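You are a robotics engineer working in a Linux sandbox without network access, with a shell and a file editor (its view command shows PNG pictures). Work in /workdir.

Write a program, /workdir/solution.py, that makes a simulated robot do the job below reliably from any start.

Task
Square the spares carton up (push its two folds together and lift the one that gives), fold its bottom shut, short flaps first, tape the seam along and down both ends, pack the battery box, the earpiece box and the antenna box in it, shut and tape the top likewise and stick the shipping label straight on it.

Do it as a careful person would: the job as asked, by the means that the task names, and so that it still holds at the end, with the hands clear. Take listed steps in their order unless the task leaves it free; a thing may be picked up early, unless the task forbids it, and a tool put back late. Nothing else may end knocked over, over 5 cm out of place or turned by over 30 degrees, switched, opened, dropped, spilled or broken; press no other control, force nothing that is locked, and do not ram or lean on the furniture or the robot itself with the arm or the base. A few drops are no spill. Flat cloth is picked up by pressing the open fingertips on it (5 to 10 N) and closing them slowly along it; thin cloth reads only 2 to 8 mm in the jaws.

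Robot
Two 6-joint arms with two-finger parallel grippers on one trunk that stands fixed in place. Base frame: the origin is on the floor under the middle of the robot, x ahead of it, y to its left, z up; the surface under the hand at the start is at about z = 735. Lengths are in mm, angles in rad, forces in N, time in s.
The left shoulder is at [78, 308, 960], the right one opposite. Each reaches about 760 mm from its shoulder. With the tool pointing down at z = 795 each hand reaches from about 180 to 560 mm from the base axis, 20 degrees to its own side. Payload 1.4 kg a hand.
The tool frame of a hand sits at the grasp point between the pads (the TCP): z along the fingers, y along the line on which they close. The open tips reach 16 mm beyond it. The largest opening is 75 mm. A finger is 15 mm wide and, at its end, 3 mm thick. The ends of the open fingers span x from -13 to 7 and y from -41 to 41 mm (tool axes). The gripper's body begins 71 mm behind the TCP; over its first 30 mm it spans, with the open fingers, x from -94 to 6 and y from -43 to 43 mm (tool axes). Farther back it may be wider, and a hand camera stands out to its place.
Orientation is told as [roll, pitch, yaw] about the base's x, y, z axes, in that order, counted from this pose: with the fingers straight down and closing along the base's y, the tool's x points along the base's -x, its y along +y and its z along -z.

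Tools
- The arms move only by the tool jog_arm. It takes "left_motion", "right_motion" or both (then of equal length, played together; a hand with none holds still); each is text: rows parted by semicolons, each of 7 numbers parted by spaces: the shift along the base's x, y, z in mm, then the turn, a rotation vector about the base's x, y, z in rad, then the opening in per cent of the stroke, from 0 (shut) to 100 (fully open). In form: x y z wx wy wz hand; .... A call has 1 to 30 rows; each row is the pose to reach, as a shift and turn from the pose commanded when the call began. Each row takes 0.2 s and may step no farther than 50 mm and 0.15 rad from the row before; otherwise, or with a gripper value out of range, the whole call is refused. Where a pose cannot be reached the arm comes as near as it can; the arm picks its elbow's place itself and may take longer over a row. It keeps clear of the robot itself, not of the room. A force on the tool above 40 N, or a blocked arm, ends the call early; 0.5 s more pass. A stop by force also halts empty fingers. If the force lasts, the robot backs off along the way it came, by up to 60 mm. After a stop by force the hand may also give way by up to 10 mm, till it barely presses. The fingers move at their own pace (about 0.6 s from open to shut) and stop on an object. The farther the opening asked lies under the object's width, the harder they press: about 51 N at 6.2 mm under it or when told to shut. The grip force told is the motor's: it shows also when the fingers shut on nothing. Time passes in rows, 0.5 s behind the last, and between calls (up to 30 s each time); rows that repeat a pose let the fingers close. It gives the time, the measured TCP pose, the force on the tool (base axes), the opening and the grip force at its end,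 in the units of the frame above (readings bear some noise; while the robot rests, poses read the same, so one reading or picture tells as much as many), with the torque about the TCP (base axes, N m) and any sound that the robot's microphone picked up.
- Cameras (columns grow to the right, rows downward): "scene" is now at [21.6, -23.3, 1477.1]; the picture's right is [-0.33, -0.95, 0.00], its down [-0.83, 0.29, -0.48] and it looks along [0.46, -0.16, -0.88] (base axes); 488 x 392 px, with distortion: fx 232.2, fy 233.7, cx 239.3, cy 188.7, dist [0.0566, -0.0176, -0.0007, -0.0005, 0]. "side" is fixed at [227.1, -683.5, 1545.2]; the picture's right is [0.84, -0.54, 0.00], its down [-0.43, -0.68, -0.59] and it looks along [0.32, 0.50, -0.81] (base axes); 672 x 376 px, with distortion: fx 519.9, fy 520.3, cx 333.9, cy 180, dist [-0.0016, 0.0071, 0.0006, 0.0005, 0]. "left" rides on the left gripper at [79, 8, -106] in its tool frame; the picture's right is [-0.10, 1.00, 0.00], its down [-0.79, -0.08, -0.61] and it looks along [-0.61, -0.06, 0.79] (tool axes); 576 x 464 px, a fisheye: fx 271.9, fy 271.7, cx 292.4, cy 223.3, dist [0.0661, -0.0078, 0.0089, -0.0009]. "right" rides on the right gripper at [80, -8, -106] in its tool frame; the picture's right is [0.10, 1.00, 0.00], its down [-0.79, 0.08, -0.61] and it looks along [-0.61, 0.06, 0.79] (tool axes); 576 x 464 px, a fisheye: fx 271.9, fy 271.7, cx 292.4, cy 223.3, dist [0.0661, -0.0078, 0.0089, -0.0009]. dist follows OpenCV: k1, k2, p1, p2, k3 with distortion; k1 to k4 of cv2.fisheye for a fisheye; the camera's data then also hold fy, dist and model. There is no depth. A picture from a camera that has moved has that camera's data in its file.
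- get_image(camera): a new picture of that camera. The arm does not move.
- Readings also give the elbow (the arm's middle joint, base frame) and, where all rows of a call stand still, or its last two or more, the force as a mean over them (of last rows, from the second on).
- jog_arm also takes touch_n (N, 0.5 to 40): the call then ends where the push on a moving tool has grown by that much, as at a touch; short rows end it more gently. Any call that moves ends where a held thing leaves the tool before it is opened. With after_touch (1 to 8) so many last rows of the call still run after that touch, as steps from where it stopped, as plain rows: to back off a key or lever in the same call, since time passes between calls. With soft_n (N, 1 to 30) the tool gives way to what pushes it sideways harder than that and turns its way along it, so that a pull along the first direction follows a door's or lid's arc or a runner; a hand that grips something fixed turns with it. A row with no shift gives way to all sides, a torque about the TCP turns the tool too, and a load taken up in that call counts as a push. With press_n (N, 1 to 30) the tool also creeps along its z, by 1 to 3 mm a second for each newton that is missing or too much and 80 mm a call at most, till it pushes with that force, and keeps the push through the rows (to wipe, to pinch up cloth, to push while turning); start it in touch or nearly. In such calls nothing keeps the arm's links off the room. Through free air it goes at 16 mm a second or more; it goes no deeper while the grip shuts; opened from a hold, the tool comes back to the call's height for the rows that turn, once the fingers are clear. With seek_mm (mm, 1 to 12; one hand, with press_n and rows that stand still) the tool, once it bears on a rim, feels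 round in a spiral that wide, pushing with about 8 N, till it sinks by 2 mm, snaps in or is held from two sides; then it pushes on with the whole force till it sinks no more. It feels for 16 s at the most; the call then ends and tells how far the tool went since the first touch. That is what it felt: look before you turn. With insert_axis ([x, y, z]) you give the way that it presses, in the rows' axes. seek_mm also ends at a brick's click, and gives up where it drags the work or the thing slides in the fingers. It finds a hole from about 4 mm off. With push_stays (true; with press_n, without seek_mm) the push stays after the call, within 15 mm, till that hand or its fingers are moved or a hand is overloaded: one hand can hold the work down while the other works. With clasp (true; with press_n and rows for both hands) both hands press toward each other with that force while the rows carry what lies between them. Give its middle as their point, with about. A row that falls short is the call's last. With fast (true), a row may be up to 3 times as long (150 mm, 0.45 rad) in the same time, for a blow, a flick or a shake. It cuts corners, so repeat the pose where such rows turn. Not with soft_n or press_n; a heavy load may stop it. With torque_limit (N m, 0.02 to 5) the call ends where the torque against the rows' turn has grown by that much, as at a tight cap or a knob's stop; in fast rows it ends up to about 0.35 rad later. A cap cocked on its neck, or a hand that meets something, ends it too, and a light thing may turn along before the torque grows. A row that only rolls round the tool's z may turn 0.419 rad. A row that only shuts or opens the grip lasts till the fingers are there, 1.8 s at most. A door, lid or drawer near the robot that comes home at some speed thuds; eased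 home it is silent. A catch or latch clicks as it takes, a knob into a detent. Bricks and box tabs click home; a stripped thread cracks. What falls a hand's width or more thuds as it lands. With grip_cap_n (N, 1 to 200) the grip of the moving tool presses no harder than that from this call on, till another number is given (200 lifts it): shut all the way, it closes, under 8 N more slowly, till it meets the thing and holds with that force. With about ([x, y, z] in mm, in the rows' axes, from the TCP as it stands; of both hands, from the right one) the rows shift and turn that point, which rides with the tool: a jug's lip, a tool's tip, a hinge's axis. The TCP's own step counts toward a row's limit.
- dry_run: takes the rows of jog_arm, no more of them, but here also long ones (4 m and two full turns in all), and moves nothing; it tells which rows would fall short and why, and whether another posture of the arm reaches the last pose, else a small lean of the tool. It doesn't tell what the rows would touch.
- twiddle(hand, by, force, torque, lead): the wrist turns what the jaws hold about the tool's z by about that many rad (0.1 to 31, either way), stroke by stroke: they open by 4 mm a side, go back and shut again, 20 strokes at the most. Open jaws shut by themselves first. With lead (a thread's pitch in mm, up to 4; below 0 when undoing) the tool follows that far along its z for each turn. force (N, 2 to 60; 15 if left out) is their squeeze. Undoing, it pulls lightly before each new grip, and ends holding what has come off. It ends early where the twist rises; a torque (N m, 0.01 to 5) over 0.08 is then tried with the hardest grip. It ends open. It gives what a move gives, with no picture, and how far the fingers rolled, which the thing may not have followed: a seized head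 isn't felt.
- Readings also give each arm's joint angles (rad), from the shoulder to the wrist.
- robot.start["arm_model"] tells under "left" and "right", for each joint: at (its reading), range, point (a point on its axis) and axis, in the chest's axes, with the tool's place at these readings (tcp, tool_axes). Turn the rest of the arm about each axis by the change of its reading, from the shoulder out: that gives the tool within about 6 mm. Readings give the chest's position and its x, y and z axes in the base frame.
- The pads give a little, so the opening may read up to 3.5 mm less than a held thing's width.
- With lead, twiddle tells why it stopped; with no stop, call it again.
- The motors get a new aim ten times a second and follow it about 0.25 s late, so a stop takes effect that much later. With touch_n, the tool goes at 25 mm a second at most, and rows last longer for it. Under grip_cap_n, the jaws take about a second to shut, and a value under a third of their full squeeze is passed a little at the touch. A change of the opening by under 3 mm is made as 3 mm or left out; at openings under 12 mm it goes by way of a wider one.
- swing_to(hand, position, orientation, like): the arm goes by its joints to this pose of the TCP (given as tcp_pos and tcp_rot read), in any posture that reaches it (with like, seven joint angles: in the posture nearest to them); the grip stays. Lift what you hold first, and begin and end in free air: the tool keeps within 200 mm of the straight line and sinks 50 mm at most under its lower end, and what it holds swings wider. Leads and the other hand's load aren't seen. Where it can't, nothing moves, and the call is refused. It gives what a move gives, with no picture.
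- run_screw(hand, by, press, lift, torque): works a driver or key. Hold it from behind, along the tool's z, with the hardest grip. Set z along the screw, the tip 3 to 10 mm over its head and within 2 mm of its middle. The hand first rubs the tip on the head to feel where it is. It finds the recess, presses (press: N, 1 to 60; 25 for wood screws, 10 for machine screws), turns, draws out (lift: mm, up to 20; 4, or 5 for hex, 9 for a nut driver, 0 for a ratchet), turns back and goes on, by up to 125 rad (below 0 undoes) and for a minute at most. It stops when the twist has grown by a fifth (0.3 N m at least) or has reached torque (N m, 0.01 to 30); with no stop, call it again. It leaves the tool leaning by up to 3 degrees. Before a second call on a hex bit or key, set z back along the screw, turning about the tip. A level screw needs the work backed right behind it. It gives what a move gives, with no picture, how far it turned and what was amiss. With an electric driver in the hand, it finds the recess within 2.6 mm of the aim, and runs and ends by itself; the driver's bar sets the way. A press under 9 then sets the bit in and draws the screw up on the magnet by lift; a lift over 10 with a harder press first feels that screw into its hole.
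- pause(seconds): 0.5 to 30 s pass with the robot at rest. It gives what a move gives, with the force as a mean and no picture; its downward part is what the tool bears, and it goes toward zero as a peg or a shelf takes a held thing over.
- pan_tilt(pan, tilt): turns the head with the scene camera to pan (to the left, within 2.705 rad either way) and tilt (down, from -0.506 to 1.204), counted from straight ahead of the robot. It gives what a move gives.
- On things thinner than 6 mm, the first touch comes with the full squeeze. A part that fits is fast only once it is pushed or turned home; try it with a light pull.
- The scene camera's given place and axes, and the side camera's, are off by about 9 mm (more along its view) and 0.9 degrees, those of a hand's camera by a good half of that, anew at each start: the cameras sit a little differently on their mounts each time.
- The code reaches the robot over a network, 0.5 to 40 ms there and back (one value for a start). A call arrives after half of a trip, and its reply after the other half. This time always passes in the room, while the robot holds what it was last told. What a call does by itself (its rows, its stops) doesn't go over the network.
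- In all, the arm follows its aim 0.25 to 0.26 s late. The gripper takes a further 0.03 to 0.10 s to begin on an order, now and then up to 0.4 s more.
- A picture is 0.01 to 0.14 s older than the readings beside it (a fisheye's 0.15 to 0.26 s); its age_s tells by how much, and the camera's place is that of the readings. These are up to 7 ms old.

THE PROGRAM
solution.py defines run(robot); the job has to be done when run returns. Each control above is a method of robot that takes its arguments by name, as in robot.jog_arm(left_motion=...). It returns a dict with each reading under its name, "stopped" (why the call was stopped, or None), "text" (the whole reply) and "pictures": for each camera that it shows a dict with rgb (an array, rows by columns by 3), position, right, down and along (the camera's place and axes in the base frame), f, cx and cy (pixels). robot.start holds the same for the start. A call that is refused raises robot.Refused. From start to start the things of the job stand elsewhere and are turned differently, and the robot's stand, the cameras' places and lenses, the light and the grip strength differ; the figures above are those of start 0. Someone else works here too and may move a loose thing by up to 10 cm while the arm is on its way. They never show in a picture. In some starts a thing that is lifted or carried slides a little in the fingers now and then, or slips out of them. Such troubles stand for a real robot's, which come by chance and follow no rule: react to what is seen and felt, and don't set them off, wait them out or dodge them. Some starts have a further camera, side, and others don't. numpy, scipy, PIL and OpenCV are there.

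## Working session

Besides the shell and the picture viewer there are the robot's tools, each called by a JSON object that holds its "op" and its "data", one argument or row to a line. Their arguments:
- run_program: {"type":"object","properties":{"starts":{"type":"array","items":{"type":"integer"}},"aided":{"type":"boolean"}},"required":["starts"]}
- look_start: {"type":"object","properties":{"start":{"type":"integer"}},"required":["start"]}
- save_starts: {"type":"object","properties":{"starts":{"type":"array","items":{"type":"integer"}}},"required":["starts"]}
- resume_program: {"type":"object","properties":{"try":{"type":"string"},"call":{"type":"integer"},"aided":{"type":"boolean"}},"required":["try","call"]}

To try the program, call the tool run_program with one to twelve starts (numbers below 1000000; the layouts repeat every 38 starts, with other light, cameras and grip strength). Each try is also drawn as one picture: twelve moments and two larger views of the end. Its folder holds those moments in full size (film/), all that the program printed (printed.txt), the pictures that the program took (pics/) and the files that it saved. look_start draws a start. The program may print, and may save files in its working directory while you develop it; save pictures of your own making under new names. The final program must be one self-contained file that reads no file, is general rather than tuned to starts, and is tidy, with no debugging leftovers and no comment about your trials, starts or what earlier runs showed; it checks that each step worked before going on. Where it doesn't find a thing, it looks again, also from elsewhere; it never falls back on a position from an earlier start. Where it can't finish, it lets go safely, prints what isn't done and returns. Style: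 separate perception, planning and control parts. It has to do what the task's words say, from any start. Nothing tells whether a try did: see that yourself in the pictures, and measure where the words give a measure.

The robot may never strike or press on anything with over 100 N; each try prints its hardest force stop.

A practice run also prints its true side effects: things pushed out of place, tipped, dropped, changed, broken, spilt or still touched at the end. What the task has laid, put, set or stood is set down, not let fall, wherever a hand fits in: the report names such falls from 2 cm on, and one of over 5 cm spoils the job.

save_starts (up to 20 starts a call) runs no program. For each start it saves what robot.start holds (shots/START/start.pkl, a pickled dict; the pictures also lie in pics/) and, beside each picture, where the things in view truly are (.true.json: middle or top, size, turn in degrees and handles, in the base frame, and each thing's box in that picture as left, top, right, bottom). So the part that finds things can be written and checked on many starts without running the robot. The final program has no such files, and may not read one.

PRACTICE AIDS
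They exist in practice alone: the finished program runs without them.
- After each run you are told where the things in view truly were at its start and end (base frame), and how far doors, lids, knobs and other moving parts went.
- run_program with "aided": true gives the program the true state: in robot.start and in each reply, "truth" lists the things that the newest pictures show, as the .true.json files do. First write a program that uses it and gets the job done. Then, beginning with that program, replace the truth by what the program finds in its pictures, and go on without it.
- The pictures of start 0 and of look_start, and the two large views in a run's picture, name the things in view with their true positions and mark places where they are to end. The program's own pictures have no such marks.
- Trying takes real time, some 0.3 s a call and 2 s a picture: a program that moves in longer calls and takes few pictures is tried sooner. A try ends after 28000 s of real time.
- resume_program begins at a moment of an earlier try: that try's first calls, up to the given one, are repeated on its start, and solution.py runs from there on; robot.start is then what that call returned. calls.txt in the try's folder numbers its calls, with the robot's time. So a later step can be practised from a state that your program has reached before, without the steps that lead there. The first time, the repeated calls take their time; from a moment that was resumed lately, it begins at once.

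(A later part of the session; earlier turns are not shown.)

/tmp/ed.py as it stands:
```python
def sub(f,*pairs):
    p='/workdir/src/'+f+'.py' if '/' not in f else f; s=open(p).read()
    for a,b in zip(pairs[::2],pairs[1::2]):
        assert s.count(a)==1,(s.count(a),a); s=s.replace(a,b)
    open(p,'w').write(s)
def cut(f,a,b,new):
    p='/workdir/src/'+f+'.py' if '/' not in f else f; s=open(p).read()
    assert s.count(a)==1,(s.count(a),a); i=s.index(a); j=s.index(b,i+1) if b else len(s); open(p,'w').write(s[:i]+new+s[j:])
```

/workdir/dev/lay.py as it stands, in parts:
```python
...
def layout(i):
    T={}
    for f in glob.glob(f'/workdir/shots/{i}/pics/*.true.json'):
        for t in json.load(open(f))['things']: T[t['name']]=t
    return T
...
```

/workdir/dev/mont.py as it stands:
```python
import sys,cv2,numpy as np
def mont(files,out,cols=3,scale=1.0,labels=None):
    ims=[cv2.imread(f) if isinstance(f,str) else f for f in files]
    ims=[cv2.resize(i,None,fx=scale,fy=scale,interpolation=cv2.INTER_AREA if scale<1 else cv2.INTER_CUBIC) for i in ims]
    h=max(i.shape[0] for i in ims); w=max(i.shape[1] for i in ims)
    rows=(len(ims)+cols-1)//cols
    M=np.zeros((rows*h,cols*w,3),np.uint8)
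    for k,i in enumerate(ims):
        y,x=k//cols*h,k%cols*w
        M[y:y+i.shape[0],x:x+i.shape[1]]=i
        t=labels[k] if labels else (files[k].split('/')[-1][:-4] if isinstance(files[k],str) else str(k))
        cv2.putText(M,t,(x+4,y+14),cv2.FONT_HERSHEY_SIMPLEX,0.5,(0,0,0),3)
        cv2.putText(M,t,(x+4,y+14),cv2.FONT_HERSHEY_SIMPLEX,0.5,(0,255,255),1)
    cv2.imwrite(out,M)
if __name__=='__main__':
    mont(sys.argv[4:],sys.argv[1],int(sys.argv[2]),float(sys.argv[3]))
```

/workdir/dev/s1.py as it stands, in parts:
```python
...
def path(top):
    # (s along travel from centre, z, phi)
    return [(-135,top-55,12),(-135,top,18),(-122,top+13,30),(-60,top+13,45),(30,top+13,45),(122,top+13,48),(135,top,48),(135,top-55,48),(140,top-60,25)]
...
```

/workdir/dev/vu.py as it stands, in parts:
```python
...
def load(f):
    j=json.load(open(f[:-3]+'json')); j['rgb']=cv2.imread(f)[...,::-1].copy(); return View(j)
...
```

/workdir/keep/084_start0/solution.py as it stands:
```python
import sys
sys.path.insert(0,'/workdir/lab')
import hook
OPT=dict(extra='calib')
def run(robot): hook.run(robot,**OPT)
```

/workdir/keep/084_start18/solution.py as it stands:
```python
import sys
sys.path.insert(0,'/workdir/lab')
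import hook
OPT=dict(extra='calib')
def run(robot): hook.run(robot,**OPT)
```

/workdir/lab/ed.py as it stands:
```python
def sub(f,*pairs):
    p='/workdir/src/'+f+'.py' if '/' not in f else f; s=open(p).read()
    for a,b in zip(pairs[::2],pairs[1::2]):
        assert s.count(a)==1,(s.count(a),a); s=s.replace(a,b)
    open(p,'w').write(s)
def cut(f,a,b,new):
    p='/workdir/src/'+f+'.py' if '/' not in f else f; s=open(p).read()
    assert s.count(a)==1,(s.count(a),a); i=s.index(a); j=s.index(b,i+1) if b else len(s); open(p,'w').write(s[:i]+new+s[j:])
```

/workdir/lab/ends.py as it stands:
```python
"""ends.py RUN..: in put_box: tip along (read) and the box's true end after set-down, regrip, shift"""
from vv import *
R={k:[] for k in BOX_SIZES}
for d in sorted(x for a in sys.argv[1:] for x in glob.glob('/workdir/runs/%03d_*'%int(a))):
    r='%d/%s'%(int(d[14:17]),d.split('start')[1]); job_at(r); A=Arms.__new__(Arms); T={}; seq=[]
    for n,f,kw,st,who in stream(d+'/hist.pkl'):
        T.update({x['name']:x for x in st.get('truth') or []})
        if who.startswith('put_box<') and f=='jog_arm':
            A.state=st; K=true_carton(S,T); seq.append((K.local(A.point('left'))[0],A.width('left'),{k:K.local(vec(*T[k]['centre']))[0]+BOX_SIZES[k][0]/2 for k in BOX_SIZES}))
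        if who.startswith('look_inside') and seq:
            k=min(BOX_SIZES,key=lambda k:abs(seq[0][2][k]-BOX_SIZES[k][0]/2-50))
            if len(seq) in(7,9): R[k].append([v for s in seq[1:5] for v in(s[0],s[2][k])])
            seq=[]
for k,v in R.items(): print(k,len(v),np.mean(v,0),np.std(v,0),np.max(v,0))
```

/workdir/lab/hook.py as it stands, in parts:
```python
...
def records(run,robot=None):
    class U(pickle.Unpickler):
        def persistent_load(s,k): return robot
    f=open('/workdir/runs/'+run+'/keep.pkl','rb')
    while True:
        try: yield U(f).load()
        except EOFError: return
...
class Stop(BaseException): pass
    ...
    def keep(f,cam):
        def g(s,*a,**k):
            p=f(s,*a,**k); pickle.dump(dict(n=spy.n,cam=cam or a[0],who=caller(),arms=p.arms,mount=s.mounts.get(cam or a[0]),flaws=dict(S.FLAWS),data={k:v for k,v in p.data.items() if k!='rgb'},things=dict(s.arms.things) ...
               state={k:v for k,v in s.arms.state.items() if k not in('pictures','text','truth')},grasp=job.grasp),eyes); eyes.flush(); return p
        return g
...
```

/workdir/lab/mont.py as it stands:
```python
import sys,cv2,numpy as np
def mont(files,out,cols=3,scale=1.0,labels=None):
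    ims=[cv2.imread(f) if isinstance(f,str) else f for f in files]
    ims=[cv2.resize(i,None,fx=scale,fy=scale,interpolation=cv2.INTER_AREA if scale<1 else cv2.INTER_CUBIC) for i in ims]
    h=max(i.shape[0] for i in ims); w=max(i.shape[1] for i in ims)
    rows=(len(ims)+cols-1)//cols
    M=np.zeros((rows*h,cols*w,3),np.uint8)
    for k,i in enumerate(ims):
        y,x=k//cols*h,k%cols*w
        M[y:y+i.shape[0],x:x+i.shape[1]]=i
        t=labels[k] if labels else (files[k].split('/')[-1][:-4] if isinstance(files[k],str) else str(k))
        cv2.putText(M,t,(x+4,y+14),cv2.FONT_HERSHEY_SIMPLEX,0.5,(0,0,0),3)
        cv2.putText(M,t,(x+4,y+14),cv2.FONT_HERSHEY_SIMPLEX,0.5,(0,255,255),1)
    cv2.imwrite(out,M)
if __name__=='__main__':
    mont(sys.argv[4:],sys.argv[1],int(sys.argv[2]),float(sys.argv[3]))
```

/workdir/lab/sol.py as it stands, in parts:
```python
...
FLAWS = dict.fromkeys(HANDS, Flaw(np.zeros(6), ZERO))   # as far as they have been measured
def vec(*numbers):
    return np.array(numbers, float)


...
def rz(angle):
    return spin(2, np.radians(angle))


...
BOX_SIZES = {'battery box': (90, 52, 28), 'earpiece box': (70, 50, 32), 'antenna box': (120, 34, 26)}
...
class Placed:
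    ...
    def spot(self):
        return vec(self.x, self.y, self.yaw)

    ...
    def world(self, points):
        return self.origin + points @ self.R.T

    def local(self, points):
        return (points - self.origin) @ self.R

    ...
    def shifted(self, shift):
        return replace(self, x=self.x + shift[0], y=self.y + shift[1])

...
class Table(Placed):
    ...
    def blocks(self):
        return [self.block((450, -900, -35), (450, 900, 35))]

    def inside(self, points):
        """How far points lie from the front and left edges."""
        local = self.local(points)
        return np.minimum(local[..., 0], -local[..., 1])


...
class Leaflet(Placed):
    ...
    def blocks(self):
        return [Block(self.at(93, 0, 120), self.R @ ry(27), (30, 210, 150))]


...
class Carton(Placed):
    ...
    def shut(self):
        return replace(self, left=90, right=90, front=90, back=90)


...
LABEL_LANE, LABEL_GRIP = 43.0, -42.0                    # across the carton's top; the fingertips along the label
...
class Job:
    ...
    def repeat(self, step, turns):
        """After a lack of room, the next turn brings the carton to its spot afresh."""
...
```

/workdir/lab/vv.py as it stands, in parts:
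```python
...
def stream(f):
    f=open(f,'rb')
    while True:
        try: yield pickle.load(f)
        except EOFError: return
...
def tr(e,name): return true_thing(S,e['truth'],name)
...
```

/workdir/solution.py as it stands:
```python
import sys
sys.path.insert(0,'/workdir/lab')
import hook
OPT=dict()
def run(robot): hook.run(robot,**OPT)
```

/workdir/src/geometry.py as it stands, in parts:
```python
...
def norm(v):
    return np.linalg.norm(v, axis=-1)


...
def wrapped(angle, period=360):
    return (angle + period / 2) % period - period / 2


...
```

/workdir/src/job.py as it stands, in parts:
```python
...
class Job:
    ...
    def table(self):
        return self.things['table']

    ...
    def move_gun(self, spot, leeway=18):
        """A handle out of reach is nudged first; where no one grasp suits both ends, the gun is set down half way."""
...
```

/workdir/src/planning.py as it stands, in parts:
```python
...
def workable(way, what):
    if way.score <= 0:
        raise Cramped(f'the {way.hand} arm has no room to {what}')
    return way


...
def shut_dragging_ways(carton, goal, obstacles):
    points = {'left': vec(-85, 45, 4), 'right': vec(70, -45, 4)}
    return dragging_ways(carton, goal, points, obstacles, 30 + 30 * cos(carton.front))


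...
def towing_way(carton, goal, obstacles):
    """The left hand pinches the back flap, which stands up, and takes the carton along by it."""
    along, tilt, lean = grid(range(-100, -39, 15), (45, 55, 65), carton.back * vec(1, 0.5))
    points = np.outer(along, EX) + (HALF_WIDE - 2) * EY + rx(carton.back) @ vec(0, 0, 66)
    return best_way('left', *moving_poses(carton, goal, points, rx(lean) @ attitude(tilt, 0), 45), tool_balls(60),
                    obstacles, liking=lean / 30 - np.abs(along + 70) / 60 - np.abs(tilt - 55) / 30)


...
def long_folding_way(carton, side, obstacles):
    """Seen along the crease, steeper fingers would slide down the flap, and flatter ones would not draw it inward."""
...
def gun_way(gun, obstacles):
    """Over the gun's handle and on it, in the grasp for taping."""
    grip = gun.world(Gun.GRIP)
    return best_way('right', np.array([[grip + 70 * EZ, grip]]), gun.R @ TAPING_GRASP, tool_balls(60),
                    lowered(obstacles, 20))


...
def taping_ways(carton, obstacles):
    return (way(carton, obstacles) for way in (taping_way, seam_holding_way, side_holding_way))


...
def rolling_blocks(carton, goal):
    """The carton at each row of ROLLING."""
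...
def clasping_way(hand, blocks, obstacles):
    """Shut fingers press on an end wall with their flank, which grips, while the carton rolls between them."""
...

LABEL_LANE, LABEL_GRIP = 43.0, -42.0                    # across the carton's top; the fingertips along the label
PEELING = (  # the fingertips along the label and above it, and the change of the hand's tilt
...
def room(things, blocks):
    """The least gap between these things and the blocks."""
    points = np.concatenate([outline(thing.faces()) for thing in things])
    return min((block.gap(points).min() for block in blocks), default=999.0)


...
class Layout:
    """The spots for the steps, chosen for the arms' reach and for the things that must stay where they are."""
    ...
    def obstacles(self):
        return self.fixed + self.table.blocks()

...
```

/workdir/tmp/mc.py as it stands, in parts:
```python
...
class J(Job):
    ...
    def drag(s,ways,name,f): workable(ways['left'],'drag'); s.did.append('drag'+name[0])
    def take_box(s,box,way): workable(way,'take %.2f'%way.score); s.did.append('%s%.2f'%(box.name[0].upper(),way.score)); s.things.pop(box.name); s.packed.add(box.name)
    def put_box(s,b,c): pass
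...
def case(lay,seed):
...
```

```bash
cd /workdir && export OMP_NUM_THREADS=1 PYTHONPATH=$PYTHONPATH:lab:tmp && cat > tmp/mc2.py <<'E'
"""planning dead ends, all steps"""
from vv import *
import hook,time,collections
def jobs():
    if os.path.exists('tmp/endjobs.pkl'): return pickle.load(open('tmp/endjobs.pkl','rb'))
    out={}
    for d in sorted(glob.glob('/workdir/runs/*/keep.pkl'))[::-1]:
        r=d.split('/')[-2]; lay=int(r.split('start')[1])%38
        if int(r[:3])<108 or lay in out: continue
        try: L=[k for k in hook.records(r) if k[1]==1]
        except Exception: continue
        if not L: continue
        j=L[0][2]; FLAWS.update(j.flaws); T=j.things
        out[lay]=(r,T,Layout(T['table'],j.arms.obstacles('table','gun','carton',*BOX_SIZES),j.layout.home,j.layout.start),j.flaws,j.layout)
    pickle.dump(out,open('tmp/endjobs.pkl','wb')); return out
JB=jobs()
if __name__=='__main__':
    for lay in sorted(JB):
        r,T,L,fl,L0=JB[lay]; ch=[]
        for k in 'back ready aside flat standing packing rolling'.split():
            d=getattr(L,k).spot-getattr(L0,k).spot
            if abs(d).max()>1: ch.append((k,d))
        for k in L.taping:
            d=L.taping[k].spot-L0.taping[k].spot
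            if abs(d).max()>1: ch.append((k,d))
        print(lay,r[:3],*['%s%s'%c for c in ch])
E
time python3 tmp/mc2.py
```

```text
0 136
1 136
2 142
3 136 back[ 0. -8.  0.]
4 136
5 136
6 136
7 136
8 136
9 136
10 109
11 127
12 116
13 140
14 138
15 138
16 113
17 109
18 142 back[0. 8. 6.]
19 138
20 113
21 113 standing[-20. -15.   0.]
22 140
23 140
24 140
25 140
26 140
27 140
28 140
29 140
30 140
31 140
32 116
33 109
34 136
35 136
36 116
37 109
real	1m12.665s
user	1m12.137s
sys	0m0.488s
```

```bash
cd /workdir && export OMP_NUM_THREADS=1 PYTHONPATH=$PYTHONPATH:lab:tmp && cat > tmp/mc3.py <<'E'
from mc2 import *
N=int(sys.argv[1]); rng=np.random.default_rng(1); bad=collections.defaultdict(list); n=collections.Counter()
def off(t,d,a):
    while True:
        s=rng.normal(size=3)*vec(.4*d,.4*d,.55*a)
        if norm(s[:2])<d and abs(s[2])<a: return replace(t,x=t.x+s[0],y=t.y+s[1],yaw=t.yaw+s[2])
def note(k,lay,s,c,c0):
    n[k]+=1
    if s<=0: bad[k].append((lay,round(float(s),2),(c.spot-c0.spot).round().astype(int).tolist()))
for lay in sorted(JB):
    r,T,L,fl,L0=JB[lay]; FLAWS.update(fl)
    base=[b for k in T if k in('table','feeder','leaflet') for b in T[k].blocks()]
    for _ in range(N):
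        ob=base+L.ready.blocks()
        for rim,c0 in ((RIM_BOTTOM_UP,L.standing),(RIM_UPRIGHT,L.packing)):
            u='BU'[rim==RIM_UPRIGHT]; t0=L.taping[rim]
            c=replace(off(c0,25,8),left=88,right=88); note('tow'+u,lay,towing_way(c,t0,ob).score,c,c0)
            c=replace(off(t0,20,5),left=88,right=88); note('back'+u,lay,long_folding_way(c,'back',ob).score,c,t0)
            c=replace(c,back=52); note('front'+u,lay,long_folding_way(c,'front',ob).score,c,t0)
            c=off(t0,20,6).shut()
            for k,w in zip(('tape','seam','side'),taping_ways(c,base)): note(k+u,lay,w.score+(.3 if k=='tape' else 0),c,t0)
        c=off(L.rolling,22,8); bl=rolling_blocks(c,L.packing)
        if _<2:
            for h in HANDS: note('roll'+h,lay,clasping_way(h,bl,ob).score,c,L.rolling)
            c=off(L.taping[RIM_BOTTOM_UP],25,6).shut(); note('dragroll',lay,max(w.score for w in shut_dragging_ways(c,L.rolling,ob).values()),c,L.taping[RIM_BOTTOM_UP])
for k in n: print(k,len(bad[k]),'/',n[k],bad[k][:7])
E
time python3 tmp/mc3.py 6
```

```text
towB 0 / 228 []
backB 0 / 228 []
frontB 0 / 228 []
tapeB 0 / 228 []
seamB 0 / 228 []
sideB 0 / 228 []
towU 0 / 228 []
backU 0 / 228 []
frontU 0 / 228 []
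tapeU 0 / 228 []
seamU 0 / 228 []
sideU 0 / 228 []
rollleft 0 / 76 []
rollright 0 / 76 []
dragroll 0 / 76 []
real	1m49.212s
user	1m48.641s
sys	0m0.552s
```

```bash
cd /workdir && export OMP_NUM_THREADS=1 PYTHONPATH=$PYTHONPATH:lab:tmp && cat > tmp/mc4.py <<'E'
from mc2 import *
import mc
class G(mc.J):
    def see_gun(s): return s.things['gun']
    def take_gun(s,way): workable(way,'take %.2f'%way.score); s.did.append('%.2f'%way.score)
    def put_gun(s,g):
        e=rng.normal(size=3)*vec(6,6,2); s.things['gun']=replace(g,x=g.x+e[0],y=g.y+e[1],yaw=g.yaw+e[2])
    def drag(s,ways,name,f):
        workable(ways['right'],'nudge'); g=s.things['gun']; piv=g.world(Gun.BALANCE); o=piv+rz(-21)@(g.origin-piv); s.things['gun']=Gun(o[0],o[1],g.yaw-21); s.did.append('nudge')
def until(j,f,n):
    for _ in range(n):
        try:
            if f(): return True
        except Failed as x: j.did.append('!'+str(x)[-11:]); return False
    return False
rng=np.random.default_rng(2); tot=dead=0
for lay in sorted(JB):
    r,T,L,fl,L0=JB[lay]; FLAWS.update(fl)
    for k in range(int(sys.argv[1])):
        j=G({n:t for n,t in T.items() if n not in BOX_SIZES},L); j.things['gun']=L.home; j.things['carton']=L.start
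        def disturb(i):
            if k%4==i+1 and len(sys.argv)>2:
                g=j.things['gun']
                for _ in range(50):
                    a=rng.uniform(0,360); h=replace(g.shifted(rng.uniform(40,100)*vec(cos(a),sin(a))),yaw=g.yaw+rng.normal()*8)
                    if room([h],j.arms.obstacles('gun','table'))>8 and j.table.inside(h.at(*Gun.BALANCE))>40: j.things['gun']=h; j.did.append('D%s'%h.spot.round()); return
        disturb(0); ok=until(j,lambda:j.move_gun(L.aside),8); j.did.append('|')
        j.things['carton']=L.taping[RIM_BOTTOM_UP].shut(); disturb(1)
        def ready():
            w=gun_way(j.see_gun(),j.arms.obstacles('gun'))
            if w.score<0.15 and not j.move_gun(L.ready,6): return False
            j.take_gun(w); j.put_gun(j.see_gun()); return True
        ok=ok and until(j,ready,7); j.did.append('|')
        j.things['carton']=L.taping[RIM_UPRIGHT].shut(); ok=ok and until(j,ready,7); j.did.append('|'); disturb(2)
        ok=ok and until(j,lambda:j.move_gun(L.back),8); tot+=1; dead+=not ok
        if not ok: print(lay,k,j.things['gun'].spot.round(),*j.did)
print(dead,tot)
E
time python3 tmp/mc4.py 8; time python3 tmp/mc4.py 8 d | cut -c1-130 | tail -40
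```

```text
0 304
18 5 [ 634. -703.   32.] D[ 634. -703.   32.] !om to nudge | | |
1 304
real	0m7.098s
user	0m7.059s
sys	0m0.032s

real	0m8.523s
user	0m8.425s
sys	0m0.100s
```

```bash
cd /workdir && export OMP_NUM_THREADS=1 PYTHONPATH=$PYTHONPATH:lab:tmp && rm tmp/packjobs.pkl && cat > tmp/mc5.py <<'E'
from mc import *
import sol
class K(J):
    def tow(s,spot):
        J.tow(s,spot); e=s.rng.normal(size=3)*vec(4,4,1.3); c=s.carton; s.things['carton']=replace(c,x=c.x+e[0],y=c.y+e[1],yaw=c.yaw+e[2])
    def let_go(s): pass
def run1(j):
    sol.print=lambda t:j.did.append('!'+t[-12:])
    return j.repeat(j.pack,14)
if __name__=='__main__':
  for seed in range(int(sys.argv[2]),int(sys.argv[3])):
    for lay in sorted(JB):
        if sys.argv[1]=='d': j=case(lay,seed)
        else: r,things,layout,fl=JB[lay]; FLAWS.update(fl); j=J(things,layout)
        if not j: continue
        j.__class__=K; j.rng=np.random.default_rng(seed*77+lay); e=j.rng.normal(size=3)*vec(5,5,2)+vec(4,3,-2); c=j.layout.packing; j.things['carton']=replace(c,x=c.x+e[0],y=c.y+e[1],yaw=c.yaw+e[2],left=1,back=1,front=1)
        ok=run1(j); print((lay,seed),'ok' if ok else 'DEAD',*j.did[:12],flush=True)
E
time timeout 560 python3 tmp/mc5.py u 0 4 > tmp/mc5u.txt; wc -l tmp/mc5u.txt; grep -E '!|DEAD' tmp/mc5u.txt | cut -c1-150
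```

```text
144 tmp/mc5u.txt
(11, 0) ok B0.20 ! take -0.04. tow54 E0.25 A0.60
real	0m35.706s
user	0m35.017s
sys	0m0.674s
```

```bash
cd /workdir && export OMP_NUM_THREADS=1 PYTHONPATH=$PYTHONPATH:lab:tmp && (timeout 200 python3 tmp/mc5.py u 4 16 > tmp/mc5u.txt; wc -l tmp/mc5u.txt; grep -E '!|DEAD' tmp/mc5u.txt | cut -c1-150; grep -cE "[BEA]0\.0[0-4]" tmp/mc5u.txt;  timeout 360 python3 tmp/mc5.py d 0 10 > tmp/mc5d.txt; wc -l tmp/mc5d.txt; grep -E '!|DEAD' tmp/mc5d.txt | cut -c1-150)
```

```text
432 tmp/mc5u.txt
(2, 8) ok ! take -0.13. tow40 B0.39 E0.60 A0.60
(2, 10) ok ! take -0.10. tow40 B0.31 E0.60 A0.60
(2, 12) ok ! take -0.10. tow40 B0.23 E0.60 A0.60
(2, 15) ok ! take -0.14. tow40 B0.28 E0.60 A0.60
0
357 tmp/mc5d.txt
(11, 0) ok B0.60 ! take -0.04. tow54 E0.25 A0.60
(18, 4) ok !oom to drag. tow25 !oom to drag. tow28 !oom to drag. tow26 !oom to drag. tow26 drage E0.56 A0.32
```

```bash
cd /workdir && export OMP_NUM_THREADS=1 PYTHONPATH=$PYTHONPATH:lab:tmp && cat tmp/ends.py | head -30; python3 tmp/ends.py 141
```

```text
import sys,glob,cv2,numpy as np
from mont import mont
run=sys.argv[1]
ims=[];lab=[];ims2=[]
for d in sorted(glob.glob(f'runs/{run}_start*')):
    f=sorted(glob.glob(d+'/pics/*_scene.png'))[-1]
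    i=cv2.imread(f)
    ims.append(i[70:220,170:370]);lab.append(d.split('start')[-1])
mont(ims,'tmp/ends.png',4,2.4,lab)
```

View /workdir/tmp/ends.png

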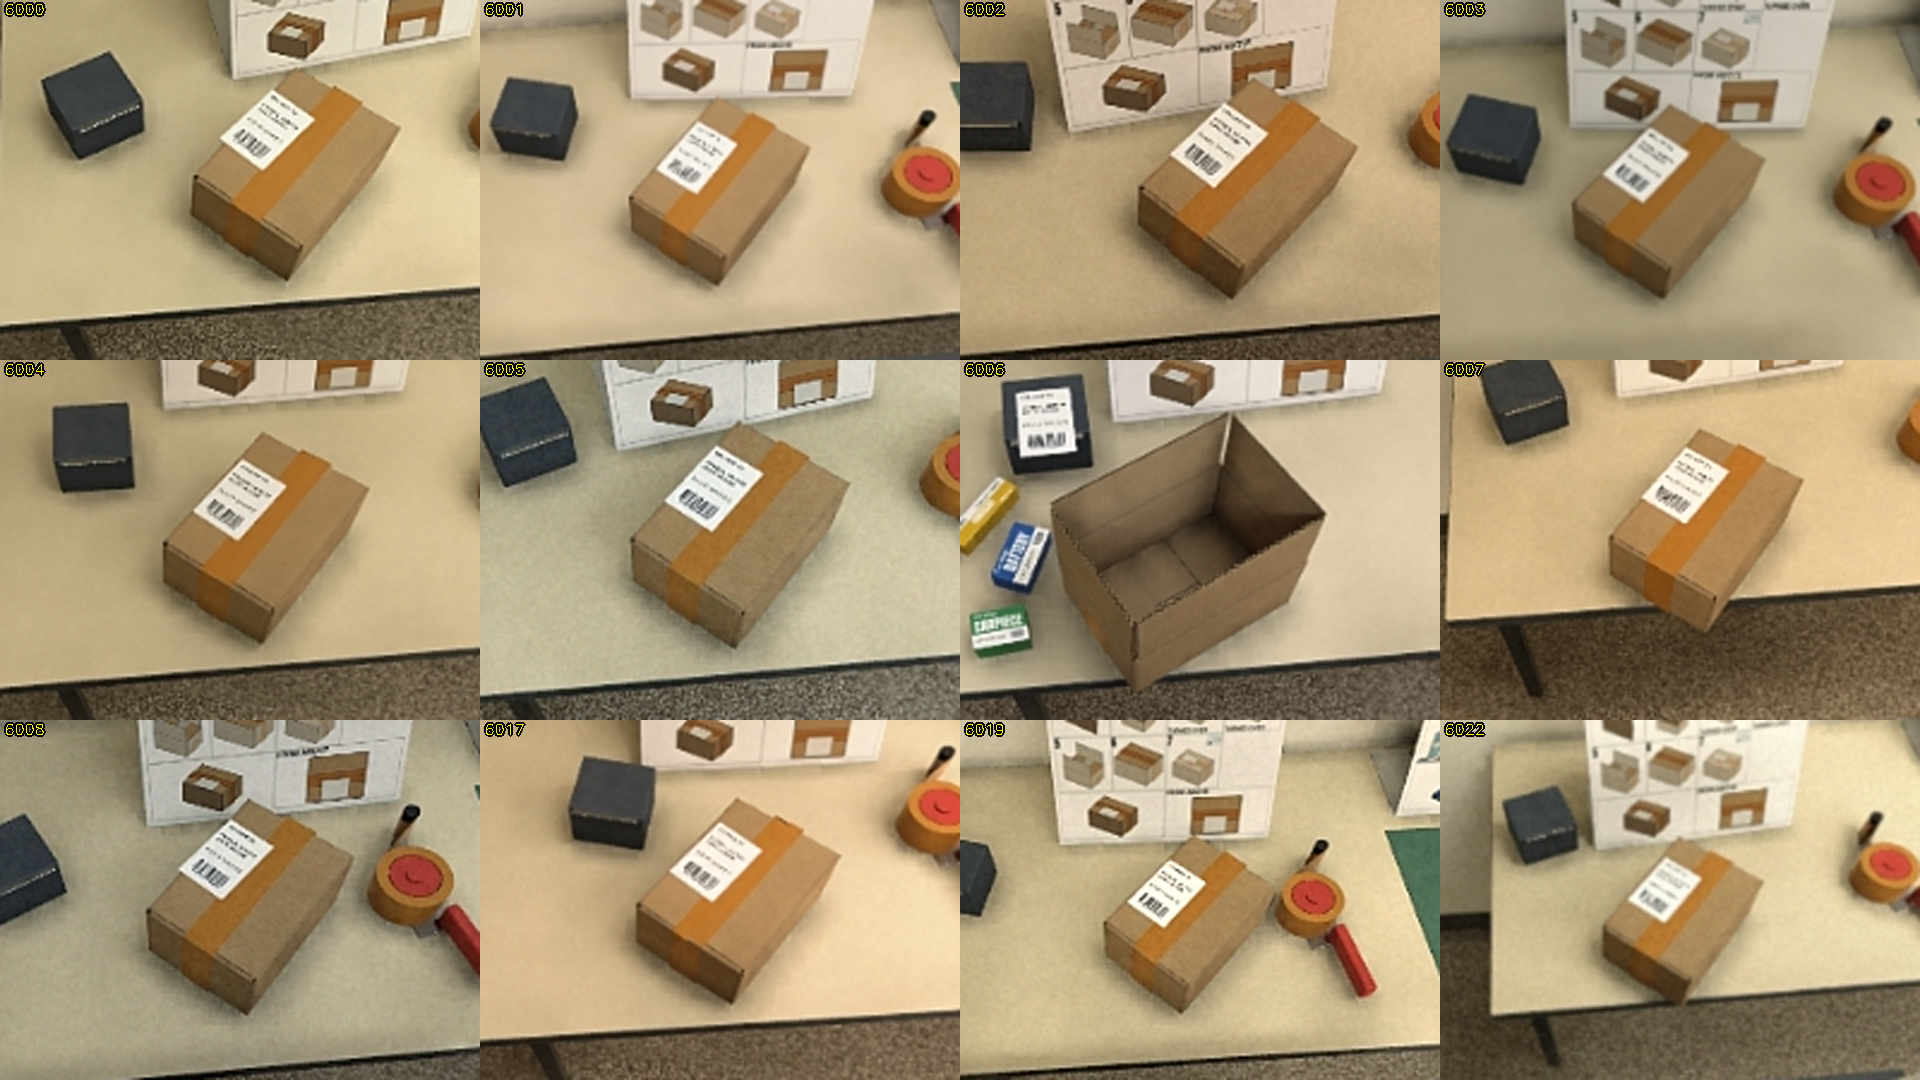

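```bash
cd /workdir && export OMP_NUM_THREADS=1 PYTHONPATH=$PYTHONPATH:lab:tmp; cat lab/tru.py | cut -c1-200 | head -50; cat > tmp/lb.py <<'E'
from vv import *
out=[]
for d in sorted(glob.glob('/workdir/runs/*/eye.pkl')):
    r=d.split('/')[-2]
    if int(r[:3])<127: continue
    E=[e for e in stream(d) if e['who'].startswith('see_gun<move_gun')]
    if not E: continue
    e=E[-1]; T=e['truth']
    if 'shipping label' not in T or 'spares carton inside' not in T: continue
    l=T['shipping label']; c=T['spares carton inside']
    pl=np.array(l.get('middle')); pc=np.array(c.get('top',c.get('middle')))
    if pl[2]<830: continue
    k=[k for k in c if 'turn' in k][0]
    loc=(pl-pc)@rz(c[k]); seen=e['things']['carton']; err=(seen.origin-pc)@rz(c[k])
    out.append((int(r[:3]),int(r.split('start')[1]),loc[0],loc[1],wrapped(l[k]-c[k]+90,180),err[1],wrapped(seen.yaw-c[k])))
o=np.array(out); print(o[o[:,0]>=138]); print(len(o),o.mean(0),o.std(0))
E
python3 tmp/lb.py
```

```text
"""truth -> my things"""
import numpy as np
def true_carton(S,T):
    c=T.get('spares carton')
    if not c: return None
    if c['tilt']<25:
        ang=next((T[k]['now'] for k in('spares carton left wall','spares carton right wall') if k in T),-1)
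        return S.Tube(*c['centre'][:2],c['yaw'],ang)
    if c['tilt']<80: return 'tilt %d w %s'%(c['tilt'],[T[k]['now'] for k in('spares carton left wall','spares carton right wall') if k in T][:1])
    p=np.array(c['centre']); yaw=S.wrapped(c['yaw']+45,180)-45; b=S.rz(yaw)[:,1]
    bw=T.get('spares carton back wall')
    if bw: mid=(p+bw['centre'])/2
    else:
        o=[np.array(t.get('pivot',t.get('centre'))) for k,t in T.items() if k.startswith('spares carton ') and 'flap' in k and 'front' not in k]
        if not o: return 'wall %s %s'%(c['centre'],c['yaw'])
        mid=p+b*86.5*np.sign((np.mean(o,0)-p)@b)
    K=S.Carton(mid[0],mid[1],yaw,S.RIM_BOTTOM_UP if p[2]>830 else S.RIM_UPRIGHT,0,-99,-99,-99,-99); f={}
    for k,t in T.items():
        if k.startswith('spares carton ') and 'flap' in k and 'pivot' in t and t['pivot'][2]>p[2]+20:
            l=K.local(np.array(t['pivot'])); f[max(S.SIDES,key=lambda s:S.SIDES[s]@(l/[123,88,1]))]=t['now']
    sk=next((T[k]['now'] for k in('spares carton left wall','spares carton right wall') if k in T),90)
    return S.replace(K,skew=sk-90,**f)
def true_thing(S,T,name):
    if name=='carton': return true_carton(S,T)
    k={'gun':'red tape gun','feeder':'shipping label','label':'shipping label'}.get(name,name); t=T.get(k)
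    if not t or 'centre' not in t: return None
    x,y,z=t['centre']; yaw=t.get('yaw',0)
    if name=='gun': return S.Gun(x,y,yaw)
    if name=='feeder': return S.Feeder(x,y,S.wrapped(yaw+90))
    if name=='label': return S.Label(x,y,S.wrapped(yaw+90),z)
    if name=='leaflet': return S.Leaflet(x-96,y,yaw+90)
    if name in S.BOX_SIZES: return S.Box(x,y,yaw,name,z-S.BOX_SIZES[name][2]/2)
def show(t):
    if t is None or isinstance(t,str): return str(t)
    n=type(t).__name__; s='%.0f %.0f %.1f'%(t.x,t.y,t.yaw)
    if n=='Tube': s+=' <%.1f'%t.angle
    if n=='Carton': s+=' %s sk%.1f LRFB %s'%('B' if t.rim>900 else 'U',t.skew,' '.join('?' if v==-99 else '%.0f'%v for v in(t.left,t.right,t.front,t.back)))
    return s
def gun_pose(S,T,K):
    """true roller place in carton axes and (lean, tau, psi)"""
    from scipy.optimize import least_squares
    t=T.get('red tape gun')
    if not t or 'handles' not in t: return None
    c=K.local(np.array(t['centre'])); h=(np.array(t['handles'][0])-t['centre'])@K.R
    Gof=lambda x:S.rz(x[2])@S.rx(x[1])@np.column_stack([(S.sin(x[0]),0,-S.cos(x[0])),(S.cos(x[0]),0,S.sin(x[0])),(0,-1,0)])
    def res(x):
        G=Gof(x); return np.r_[(G@[-93,-17,0]-h)/.4,(np.degrees(np.arccos(G[2,2]))-t['tilt'])/.3,S.wrapped(S.heading(G[:,0])+K.yaw-t['yaw'])/.3]
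    x=min((least_squares(res,(35,k,0)) for k in(-3,3)),key=lambda r:r.cost).x
    return c+Gof(x)@S.Gun.ROLLER,xTraceback (most recent call last):
  File "/workdir/tmp/lb.py", line 12, in <module>
    if pl[2]<830: continue
       ~~^^^
IndexError: too many indices for array: array is 0-dimensional, but 1 were indexed
```

```bash
cd /workdir && export OMP_NUM_THREADS=1 PYTHONPATH=$PYTHONPATH:lab:tmp && cat > tmp/lb.py <<'E'
from vv import *
out=[]
for d in sorted(glob.glob('/workdir/runs/*/eye.pkl')):
    r=d.split('/')[-2]
    if int(r[:3])<127: continue
    A=list(stream(d)); E=[e for e in A if e['who'].startswith('see_gun<move_gun')]
    if not E: continue
    e=E[-1]; T=e['truth']
    if 'shipping label' not in T or 'spares carton back wall' not in T: continue
    l=tr(e,'label'); c=tr(e,'carton')
    if l.z<830: continue
    f=[e for e in A if e['who'].startswith('see_feeder<label')]
    if not f: continue
    ft=tr(f[0],'feeder'); fs=e['things']['feeder']
    loc=c.local(l.origin); seen=e['things']['carton']; err=c.local(seen.origin)
    out.append((int(r[:3]),int(r.split('start')[1]),loc[0],loc[1],wrapped(l.yaw-c.yaw,180),err[1],wrapped(seen.yaw-c.yaw),ft.local(fs.origin)[1],wrapped(fs.yaw-ft.yaw)))
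print(T['shipping label'])
o=np.array(out); print(o[o[:,0]>=138]); print(len(o),o.mean(0),o.std(0))
E
python3 tmp/lb.py; ls v | head -40
```

```text
{'name': 'shipping label', 'centre': [514.0, -159.0, 840.0], 'size': [76.0, 114.0, 0.0], 'yaw': -134.0, 'tilt': 0, 'foot_top_z': [839.0, 842.0]}
[[ 140.  5038.     3.8   47.3   -1.     1.3    0.4   -0.3   -0.1]
 [ 140.  5039.     5.5   46.9   -1.    -1.7    0.2   -3.1    0.2]
 [ 140.  5040.     3.3   47.7   -1.     5.3    0.4    4.4   -0.2]
 [ 140.  5041.     0.6   43.6   -1.     2.     0.     0.6    0. ]
 [ 140.  5042.    -0.1   47.1   -2.     2.2   -0.     0.4   -0.4]
 [ 140.  5043.     4.1   45.5   -1.     3.3   -0.2    0.5   -0.1]
 [ 140.  5044.     0.6   48.4    0.     0.9   -0.1   -2.7    0.3]
 [ 140.  5045.    10.8   45.6   -3.     3.7    0.2    1.    -0.3]
 [ 140.  5046.     0.2   45.3    0.     3.4   -0.1    2.7    0.5]
 [ 140.  5047.     2.4   47.7   -1.     2.3   -0.2    1.1   -0.1]
 [ 140.  5067.     5.5   44.7   -2.     1.    -0.2   -0.8    0.3]
 [ 140.  5072.     5.7   45.3   -2.     2.1   -0.2    1.1    0.2]
 [ 142.  6006.     3.8   47.3   -2.     2.7    0.2    1.7   -0.1]
 [ 142.  6022.     5.9   38.3   -2.     2.1    0.5   -0.4   -0. ]]
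37 [ 136.7 3996.1    2.4   45.7   -1.1    2.8    0.2    0.9    0.1] [   3.  1289.6    3.5    2.9    0.9    1.4    0.3    1.8    0.3]
a.png
b.png
park0.png
park19.png
```

```bash
cd /workdir && export OMP_NUM_THREADS=1 PYTHONPATH=$PYTHONPATH:lab:tmp && python3 - <<'E'
from ed import *
sub('planning','LABEL_LANE, LABEL_GRIP = 43.0, -42.0','LABEL_LANE, LABEL_GRIP = 40.0, -42.0')
E
python3 lab/build.py final && cp solution.py keep/solution_143.py
```

```text
3110 lines; 0 long
unused globals: []
```

{"op": "run_program", "data": {
  "starts": [6009,6010,6011,6012,6013,6014,6015,6016,6020,6021,6044,6060]
}}

```text
start 6009: the program ran to its end; ended at 1176 s after 596 calls; force stops 0; side effects: none; picture: runs/143_start6009/film.png
truly, at the start (base frame, mm): spares carton middle [450.0, -145.0, 737.0], turned -90.0 degrees; battery box middle [317.0, 175.0, 749.0], turned -114.0 degrees; spares carton inside top [405.0, -145.0, 823.0], turned -90.0 degrees; earpiece box middle [499.0, 41.0, 751.0], turned -142.0 degrees; antenna box middle [459.0, 160.0, 748.0], turned 20.0 degrees; shipping label middle [600.0, 100.0, 810.0], turned -90.0 degrees; spares carton left bottom flap middle [360.0, -110.0, 744.0], turned to 0.0 degrees (shut 90.0, open 0.0); spares carton front bottom flap middle [356.0, -145.0, 737.0], turned to 0.0 degrees (shut 90.0, open 0.0); spares carton left wall middle [450.0, -110.0, 744.0], turned to 2.0 degrees (shut 90.0, open 0.0); spares carton back bottom flap middle [356.0, -315.0, 747.0], turned to 0.0 degrees (shut 90.0, open 0.0); spares carton left top flap middle [540.0, -110.0, 744.0], turned to 0.0 degrees (shut 90.0, open 0.0); spares carton back wall middle [450.0, -315.0, 747.0], turned to 178.0 degrees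 (shut 90.0, open 0.0); spares carton right bottom flap middle [360.0, -350.0, 740.0], turned to -0.0 degrees (shut 90.0, open 0.0); spares carton front top flap middle [544.0, -145.0, 737.0], turned to 0.0 degrees (shut 90.0, open 0.0); spares carton right wall middle [450.0, -350.0, 740.0], turned to 2.0 degrees (shut 90.0, open 0.0); spares carton back top flap middle [544.0, -315.0, 747.0], turned to 0.0 degrees (shut 90.0, open 0.0)
truly, at the end (base frame, mm): spares carton middle [522.0, -107.0, 787.0], turned -44.0 degrees; battery box middle [428.0, -219.0, 755.0], turned -44.0 degrees; spares carton inside top [462.0, -170.0, 743.0], turned -44.0 degrees; earpiece box middle [510.0, -135.0, 757.0], turned 139.0 degrees; antenna box middle [461.0, -173.0, 755.0], turned -42.0 degrees; shipping label middle [494.0, -140.0, 840.0], turned -134.0 degrees; red tape gun middle [462.0, -569.0, 764.0], turned 10.0 degrees; spares carton back wall middle [401.0, -232.0, 787.0], turned to 89.9 degrees (shut 90.0, open 0.0); spares carton back top flap middle [431.0, -201.0, 838.0], turned to 90.3 degrees (shut 90.0, open 0.0); spares carton right top flap middle [518.0, -224.0, 834.0], turned to 90.8 degrees (shut 90.0, open 0.0)
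truly, parts that move: spares carton left bottom flap turns from 90 (shut) to 0 (open) degrees: 0 at the start, -1.5 to 146.9 on the way, 89.7 at the end; spares carton front bottom flap turns from 90 (shut) to 0 (open) degrees: 0 at the start, -1.1 to 90.3 on the way, 90 at the end; spares carton left wall turns from 90 (shut) to 0 (open) degrees: 2 at the start, 2 to 135 on the way, 90.1 at the end; spares carton back bottom flap turns from 90 (shut) to 0 (open) degrees: 0 at the start, -11.5 to 90.3 on the way, 90 at the end; spares carton left top flap turns from 90 (shut) to 0 (open) degrees: 0 at the start, 0 to 156.3 on the way, 95.2 at the end; spares carton back wall turns from 90 (shut) to 0 (open) degrees: 178 at the start, 45 to 178 on the way, 89.9 at the end; spares carton right bottom flap turns from 90 (shut) to 0 (open) degrees: -0 at the start, -0 to 144.2 on the way, 89.7 at the end; spares carton front top flap turns from 90 (shut) to 0 (open) degrees: 0 at the start, -1.2 to 90.3 on the way, 90.3 at the end
Trouble: the earpiece box is not between the fingers.

start 6010: the program ran to its end; ended at 1063 s after 555 calls; force stops 0; side effects: none; picture: runs/143_start6010/film.png
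truly, at the start (base frame, mm): spares carton middle [471.0, -204.0, 737.0], turned -91.0 degrees; battery box middle [416.0, 49.0, 749.0], turned 176.0 degrees; spares carton inside top [427.0, -203.0, 823.0], turned -91.0 degrees; earpiece box middle [546.0, -18.0, 751.0], turned 176.0 degrees; antenna box middle [567.0, 146.0, 748.0], turned -29.0 degrees; shipping label middle [679.0, 94.0, 810.0], turned -89.0 degrees; spares carton front bottom flap middle [377.0, -202.0, 737.0], turned to 0.0 degrees (shut 90.0, open 0.0); spares carton left bottom flap middle [382.0, -167.0, 744.0], turned to 0.0 degrees (shut 90.0, open 0.0); spares carton back bottom flap middle [374.0, -372.0, 747.0], turned to 0.0 degrees (shut 90.0, open 0.0); spares carton left wall middle [472.0, -169.0, 744.0], turned to 2.0 degrees (shut 90.0, open 0.0); spares carton back wall middle [468.0, -374.0, 747.0], turned to 178.0 degrees (shut 90.0, open 0.0); spares carton left top flap middle [562.0, -171.0, 744.0], turned to 0.0 degrees (shut 90.0, open 0.0); spares carton front top flap middle [565.0, -206.0, 737.0], turned to 0.0 degrees (shut 90.0, open 0.0); spares carton back top flap middle [561.0, -376.0, 747.0], turned to 0.0 degrees (shut 90.0, open 0.0)
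truly, at the end (base frame, mm): spares carton middle [537.0, -116.0, 787.0], turned -43.0 degrees; battery box middle [445.0, -230.0, 756.0], turned 136.0 degrees; spares carton inside top [477.0, -179.0, 743.0], turned -43.0 degrees; earpiece box middle [530.0, -148.0, 757.0], turned 138.0 degrees; antenna box middle [474.0, -179.0, 755.0], turned -42.0 degrees; shipping label middle [507.0, -148.0, 840.0], turned -133.0 degrees; red tape gun middle [548.0, -568.0, 764.0], turned 1.0 degrees; spares carton back wall middle [422.0, -246.0, 787.0], turned to 92.3 degrees (shut 90.0, open 0.0); spares carton back top flap middle [452.0, -215.0, 838.0], turned to 90.2 degrees (shut 90.0, open 0.0); spares carton right top flap middle [535.0, -237.0, 834.0], turned to 90.0 degrees (shut 90.0, open 0.0); spares carton right wall middle [568.0, -265.0, 787.0], turned to 87.7 degrees (shut 90.0, open 0.0); spares carton back bottom flap middle [452.0, -215.0, 737.0], turned to 90.0 degrees (shut 90.0, open 0.0)
truly, parts that move: spares carton front bottom flap turns from 90 (shut) to 0 (open) degrees: 0 at the start, -1 to 90.3 on the way, 90 at the end; spares carton left bottom flap turns from 90 (shut) to 0 (open) degrees: 0 at the start, -0.7 to 146.1 on the way, 89.7 at the end; spares carton back bottom flap turns from 90 (shut) to 0 (open) degrees: 0 at the start, -9.9 to 90.3 on the way, 90 at the end; spares carton left wall turns from 90 (shut) to 0 (open) degrees: 2 at the start, 2 to 135 on the way, 87.7 at the end; spares carton back wall turns from 90 (shut) to 0 (open) degrees: 178 at the start, 45 to 178 on the way, 92.3 at the end; spares carton left top flap turns from 90 (shut) to 0 (open) degrees: 0 at the start, -0.4 to 146.1 on the way, 90 at the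 end; spares carton front top flap turns from 90 (shut) to 0 (open) degrees: 0 at the start, -0.7 to 90.3 on the way, 90.3 at the end; spares carton back top flap turns from 90 (shut) to 0 (open) degrees: 0 at the start, -4.9 to 90.3 on the way, 90.2 at the end
Trouble: the earpiece box is not between the fingers.

start 6011: the program ran to its end; ended at 1076 s after 561 calls; force stops 0; side effects: none; picture: runs/143_start6011/film.png
truly, at the start (base frame, mm): spares carton middle [516.0, -115.0, 737.0], turned -98.0 degrees; battery box middle [405.0, 62.0, 749.0], turned -1.0 degrees; spares carton inside top [472.0, -109.0, 823.0], turned -98.0 degrees; earpiece box middle [508.0, 115.0, 751.0], turned -28.0 degrees; antenna box middle [386.0, 197.0, 748.0], turned 42.0 degrees; shipping label middle [688.0, 81.0, 810.0], turned -109.0 degrees; spares carton back bottom flap middle [401.0, -271.0, 747.0], turned to 0.0 degrees (shut 90.0, open 0.0); spares carton front bottom flap middle [423.0, -103.0, 737.0], turned to 0.0 degrees (shut 90.0, open 0.0); spares carton left bottom flap middle [431.0, -69.0, 744.0], turned to 0.0 degrees (shut 90.0, open 0.0); spares carton right bottom flap middle [400.0, -307.0, 740.0], turned to -0.0 degrees (shut 90.0, open 0.0); spares carton back wall middle [494.0, -284.0, 747.0], turned to 178.0 degrees (shut 90.0, open 0.0); spares carton left wall middle [521.0, -80.0, 744.0], turned to 2.0 degrees (shut 90.0, open 0.0); spares carton back top flap middle [587.0, -296.0, 747.0], turned to 0.0 degrees (shut 90.0, open 0.0); spares carton front top flap middle [609.0, -128.0, 737.0], turned to 0.0 degrees (shut 90.0, open 0.0); spares carton left top flap middle [610.0, -92.0, 744.0], turned to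 0.0 degrees (shut 90.0, open 0.0)
truly, at the end (base frame, mm): spares carton middle [544.0, -106.0, 787.0], turned -43.0 degrees; battery box middle [453.0, -221.0, 755.0], turned -43.0 degrees; spares carton inside top [484.0, -169.0, 743.0], turned -43.0 degrees; earpiece box middle [538.0, -137.0, 757.0], turned -43.0 degrees; antenna box middle [489.0, -173.0, 755.0], turned -42.0 degrees; shipping label middle [521.0, -140.0, 840.0], turned -134.0 degrees; spares carton back wall middle [428.0, -235.0, 787.0], turned to 91.7 degrees (shut 90.0, open 0.0); spares carton back top flap middle [458.0, -204.0, 838.0], turned to 90.2 degrees (shut 90.0, open 0.0); red tape gun middle [621.0, -544.0, 764.0], turned 9.0 degrees; spares carton right top flap middle [542.0, -225.0, 834.0], turned to 90.4 degrees (shut 90.0, open 0.0); spares carton right wall middle [574.0, -254.0, 787.0], turned to 88.3 degrees (shut 90.0, open 0.0)
truly, parts that move: spares carton back bottom flap turns from 90 (shut) to 0 (open) degrees: 0 at the start, -11.8 to 90.3 on the way, 90 at the end; spares carton front bottom flap turns from 90 (shut) to 0 (open) degrees: 0 at the start, -0.5 to 90.3 on the way, 90 at the end; spares carton left bottom flap turns from 90 (shut) to 0 (open) degrees: 0 at the start, 0 to 146.7 on the way, 89.7 at the end; spares carton right bottom flap turns from 90 (shut) to 0 (open) degrees: -0 at the start, -0 to 149.6 on the way, 89.7 at the end; spares carton back wall turns from 90 (shut) to 0 (open) degrees: 178 at the start, 45 to 178 on the way, 91.7 at the end; spares carton left wall turns from 90 (shut) to 0 (open) degrees: 2 at the start, 2 to 135 on the way, 88.3 at the end; spares carton back top flap turns from 90 (shut) to 0 (open) degrees: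 0 at the start, -3.3 to 90.3 on the way, 90.2 at the end; spares carton front top flap turns from 90 (shut) to 0 (open) degrees: 0 at the start, -2.1 to 90.3 on the way, 90.3 at the end

start 6012: the program ran to its end; ended at 1207 s after 633 calls; force stops 0; side effects: none; picture: runs/143_start6012/film.png
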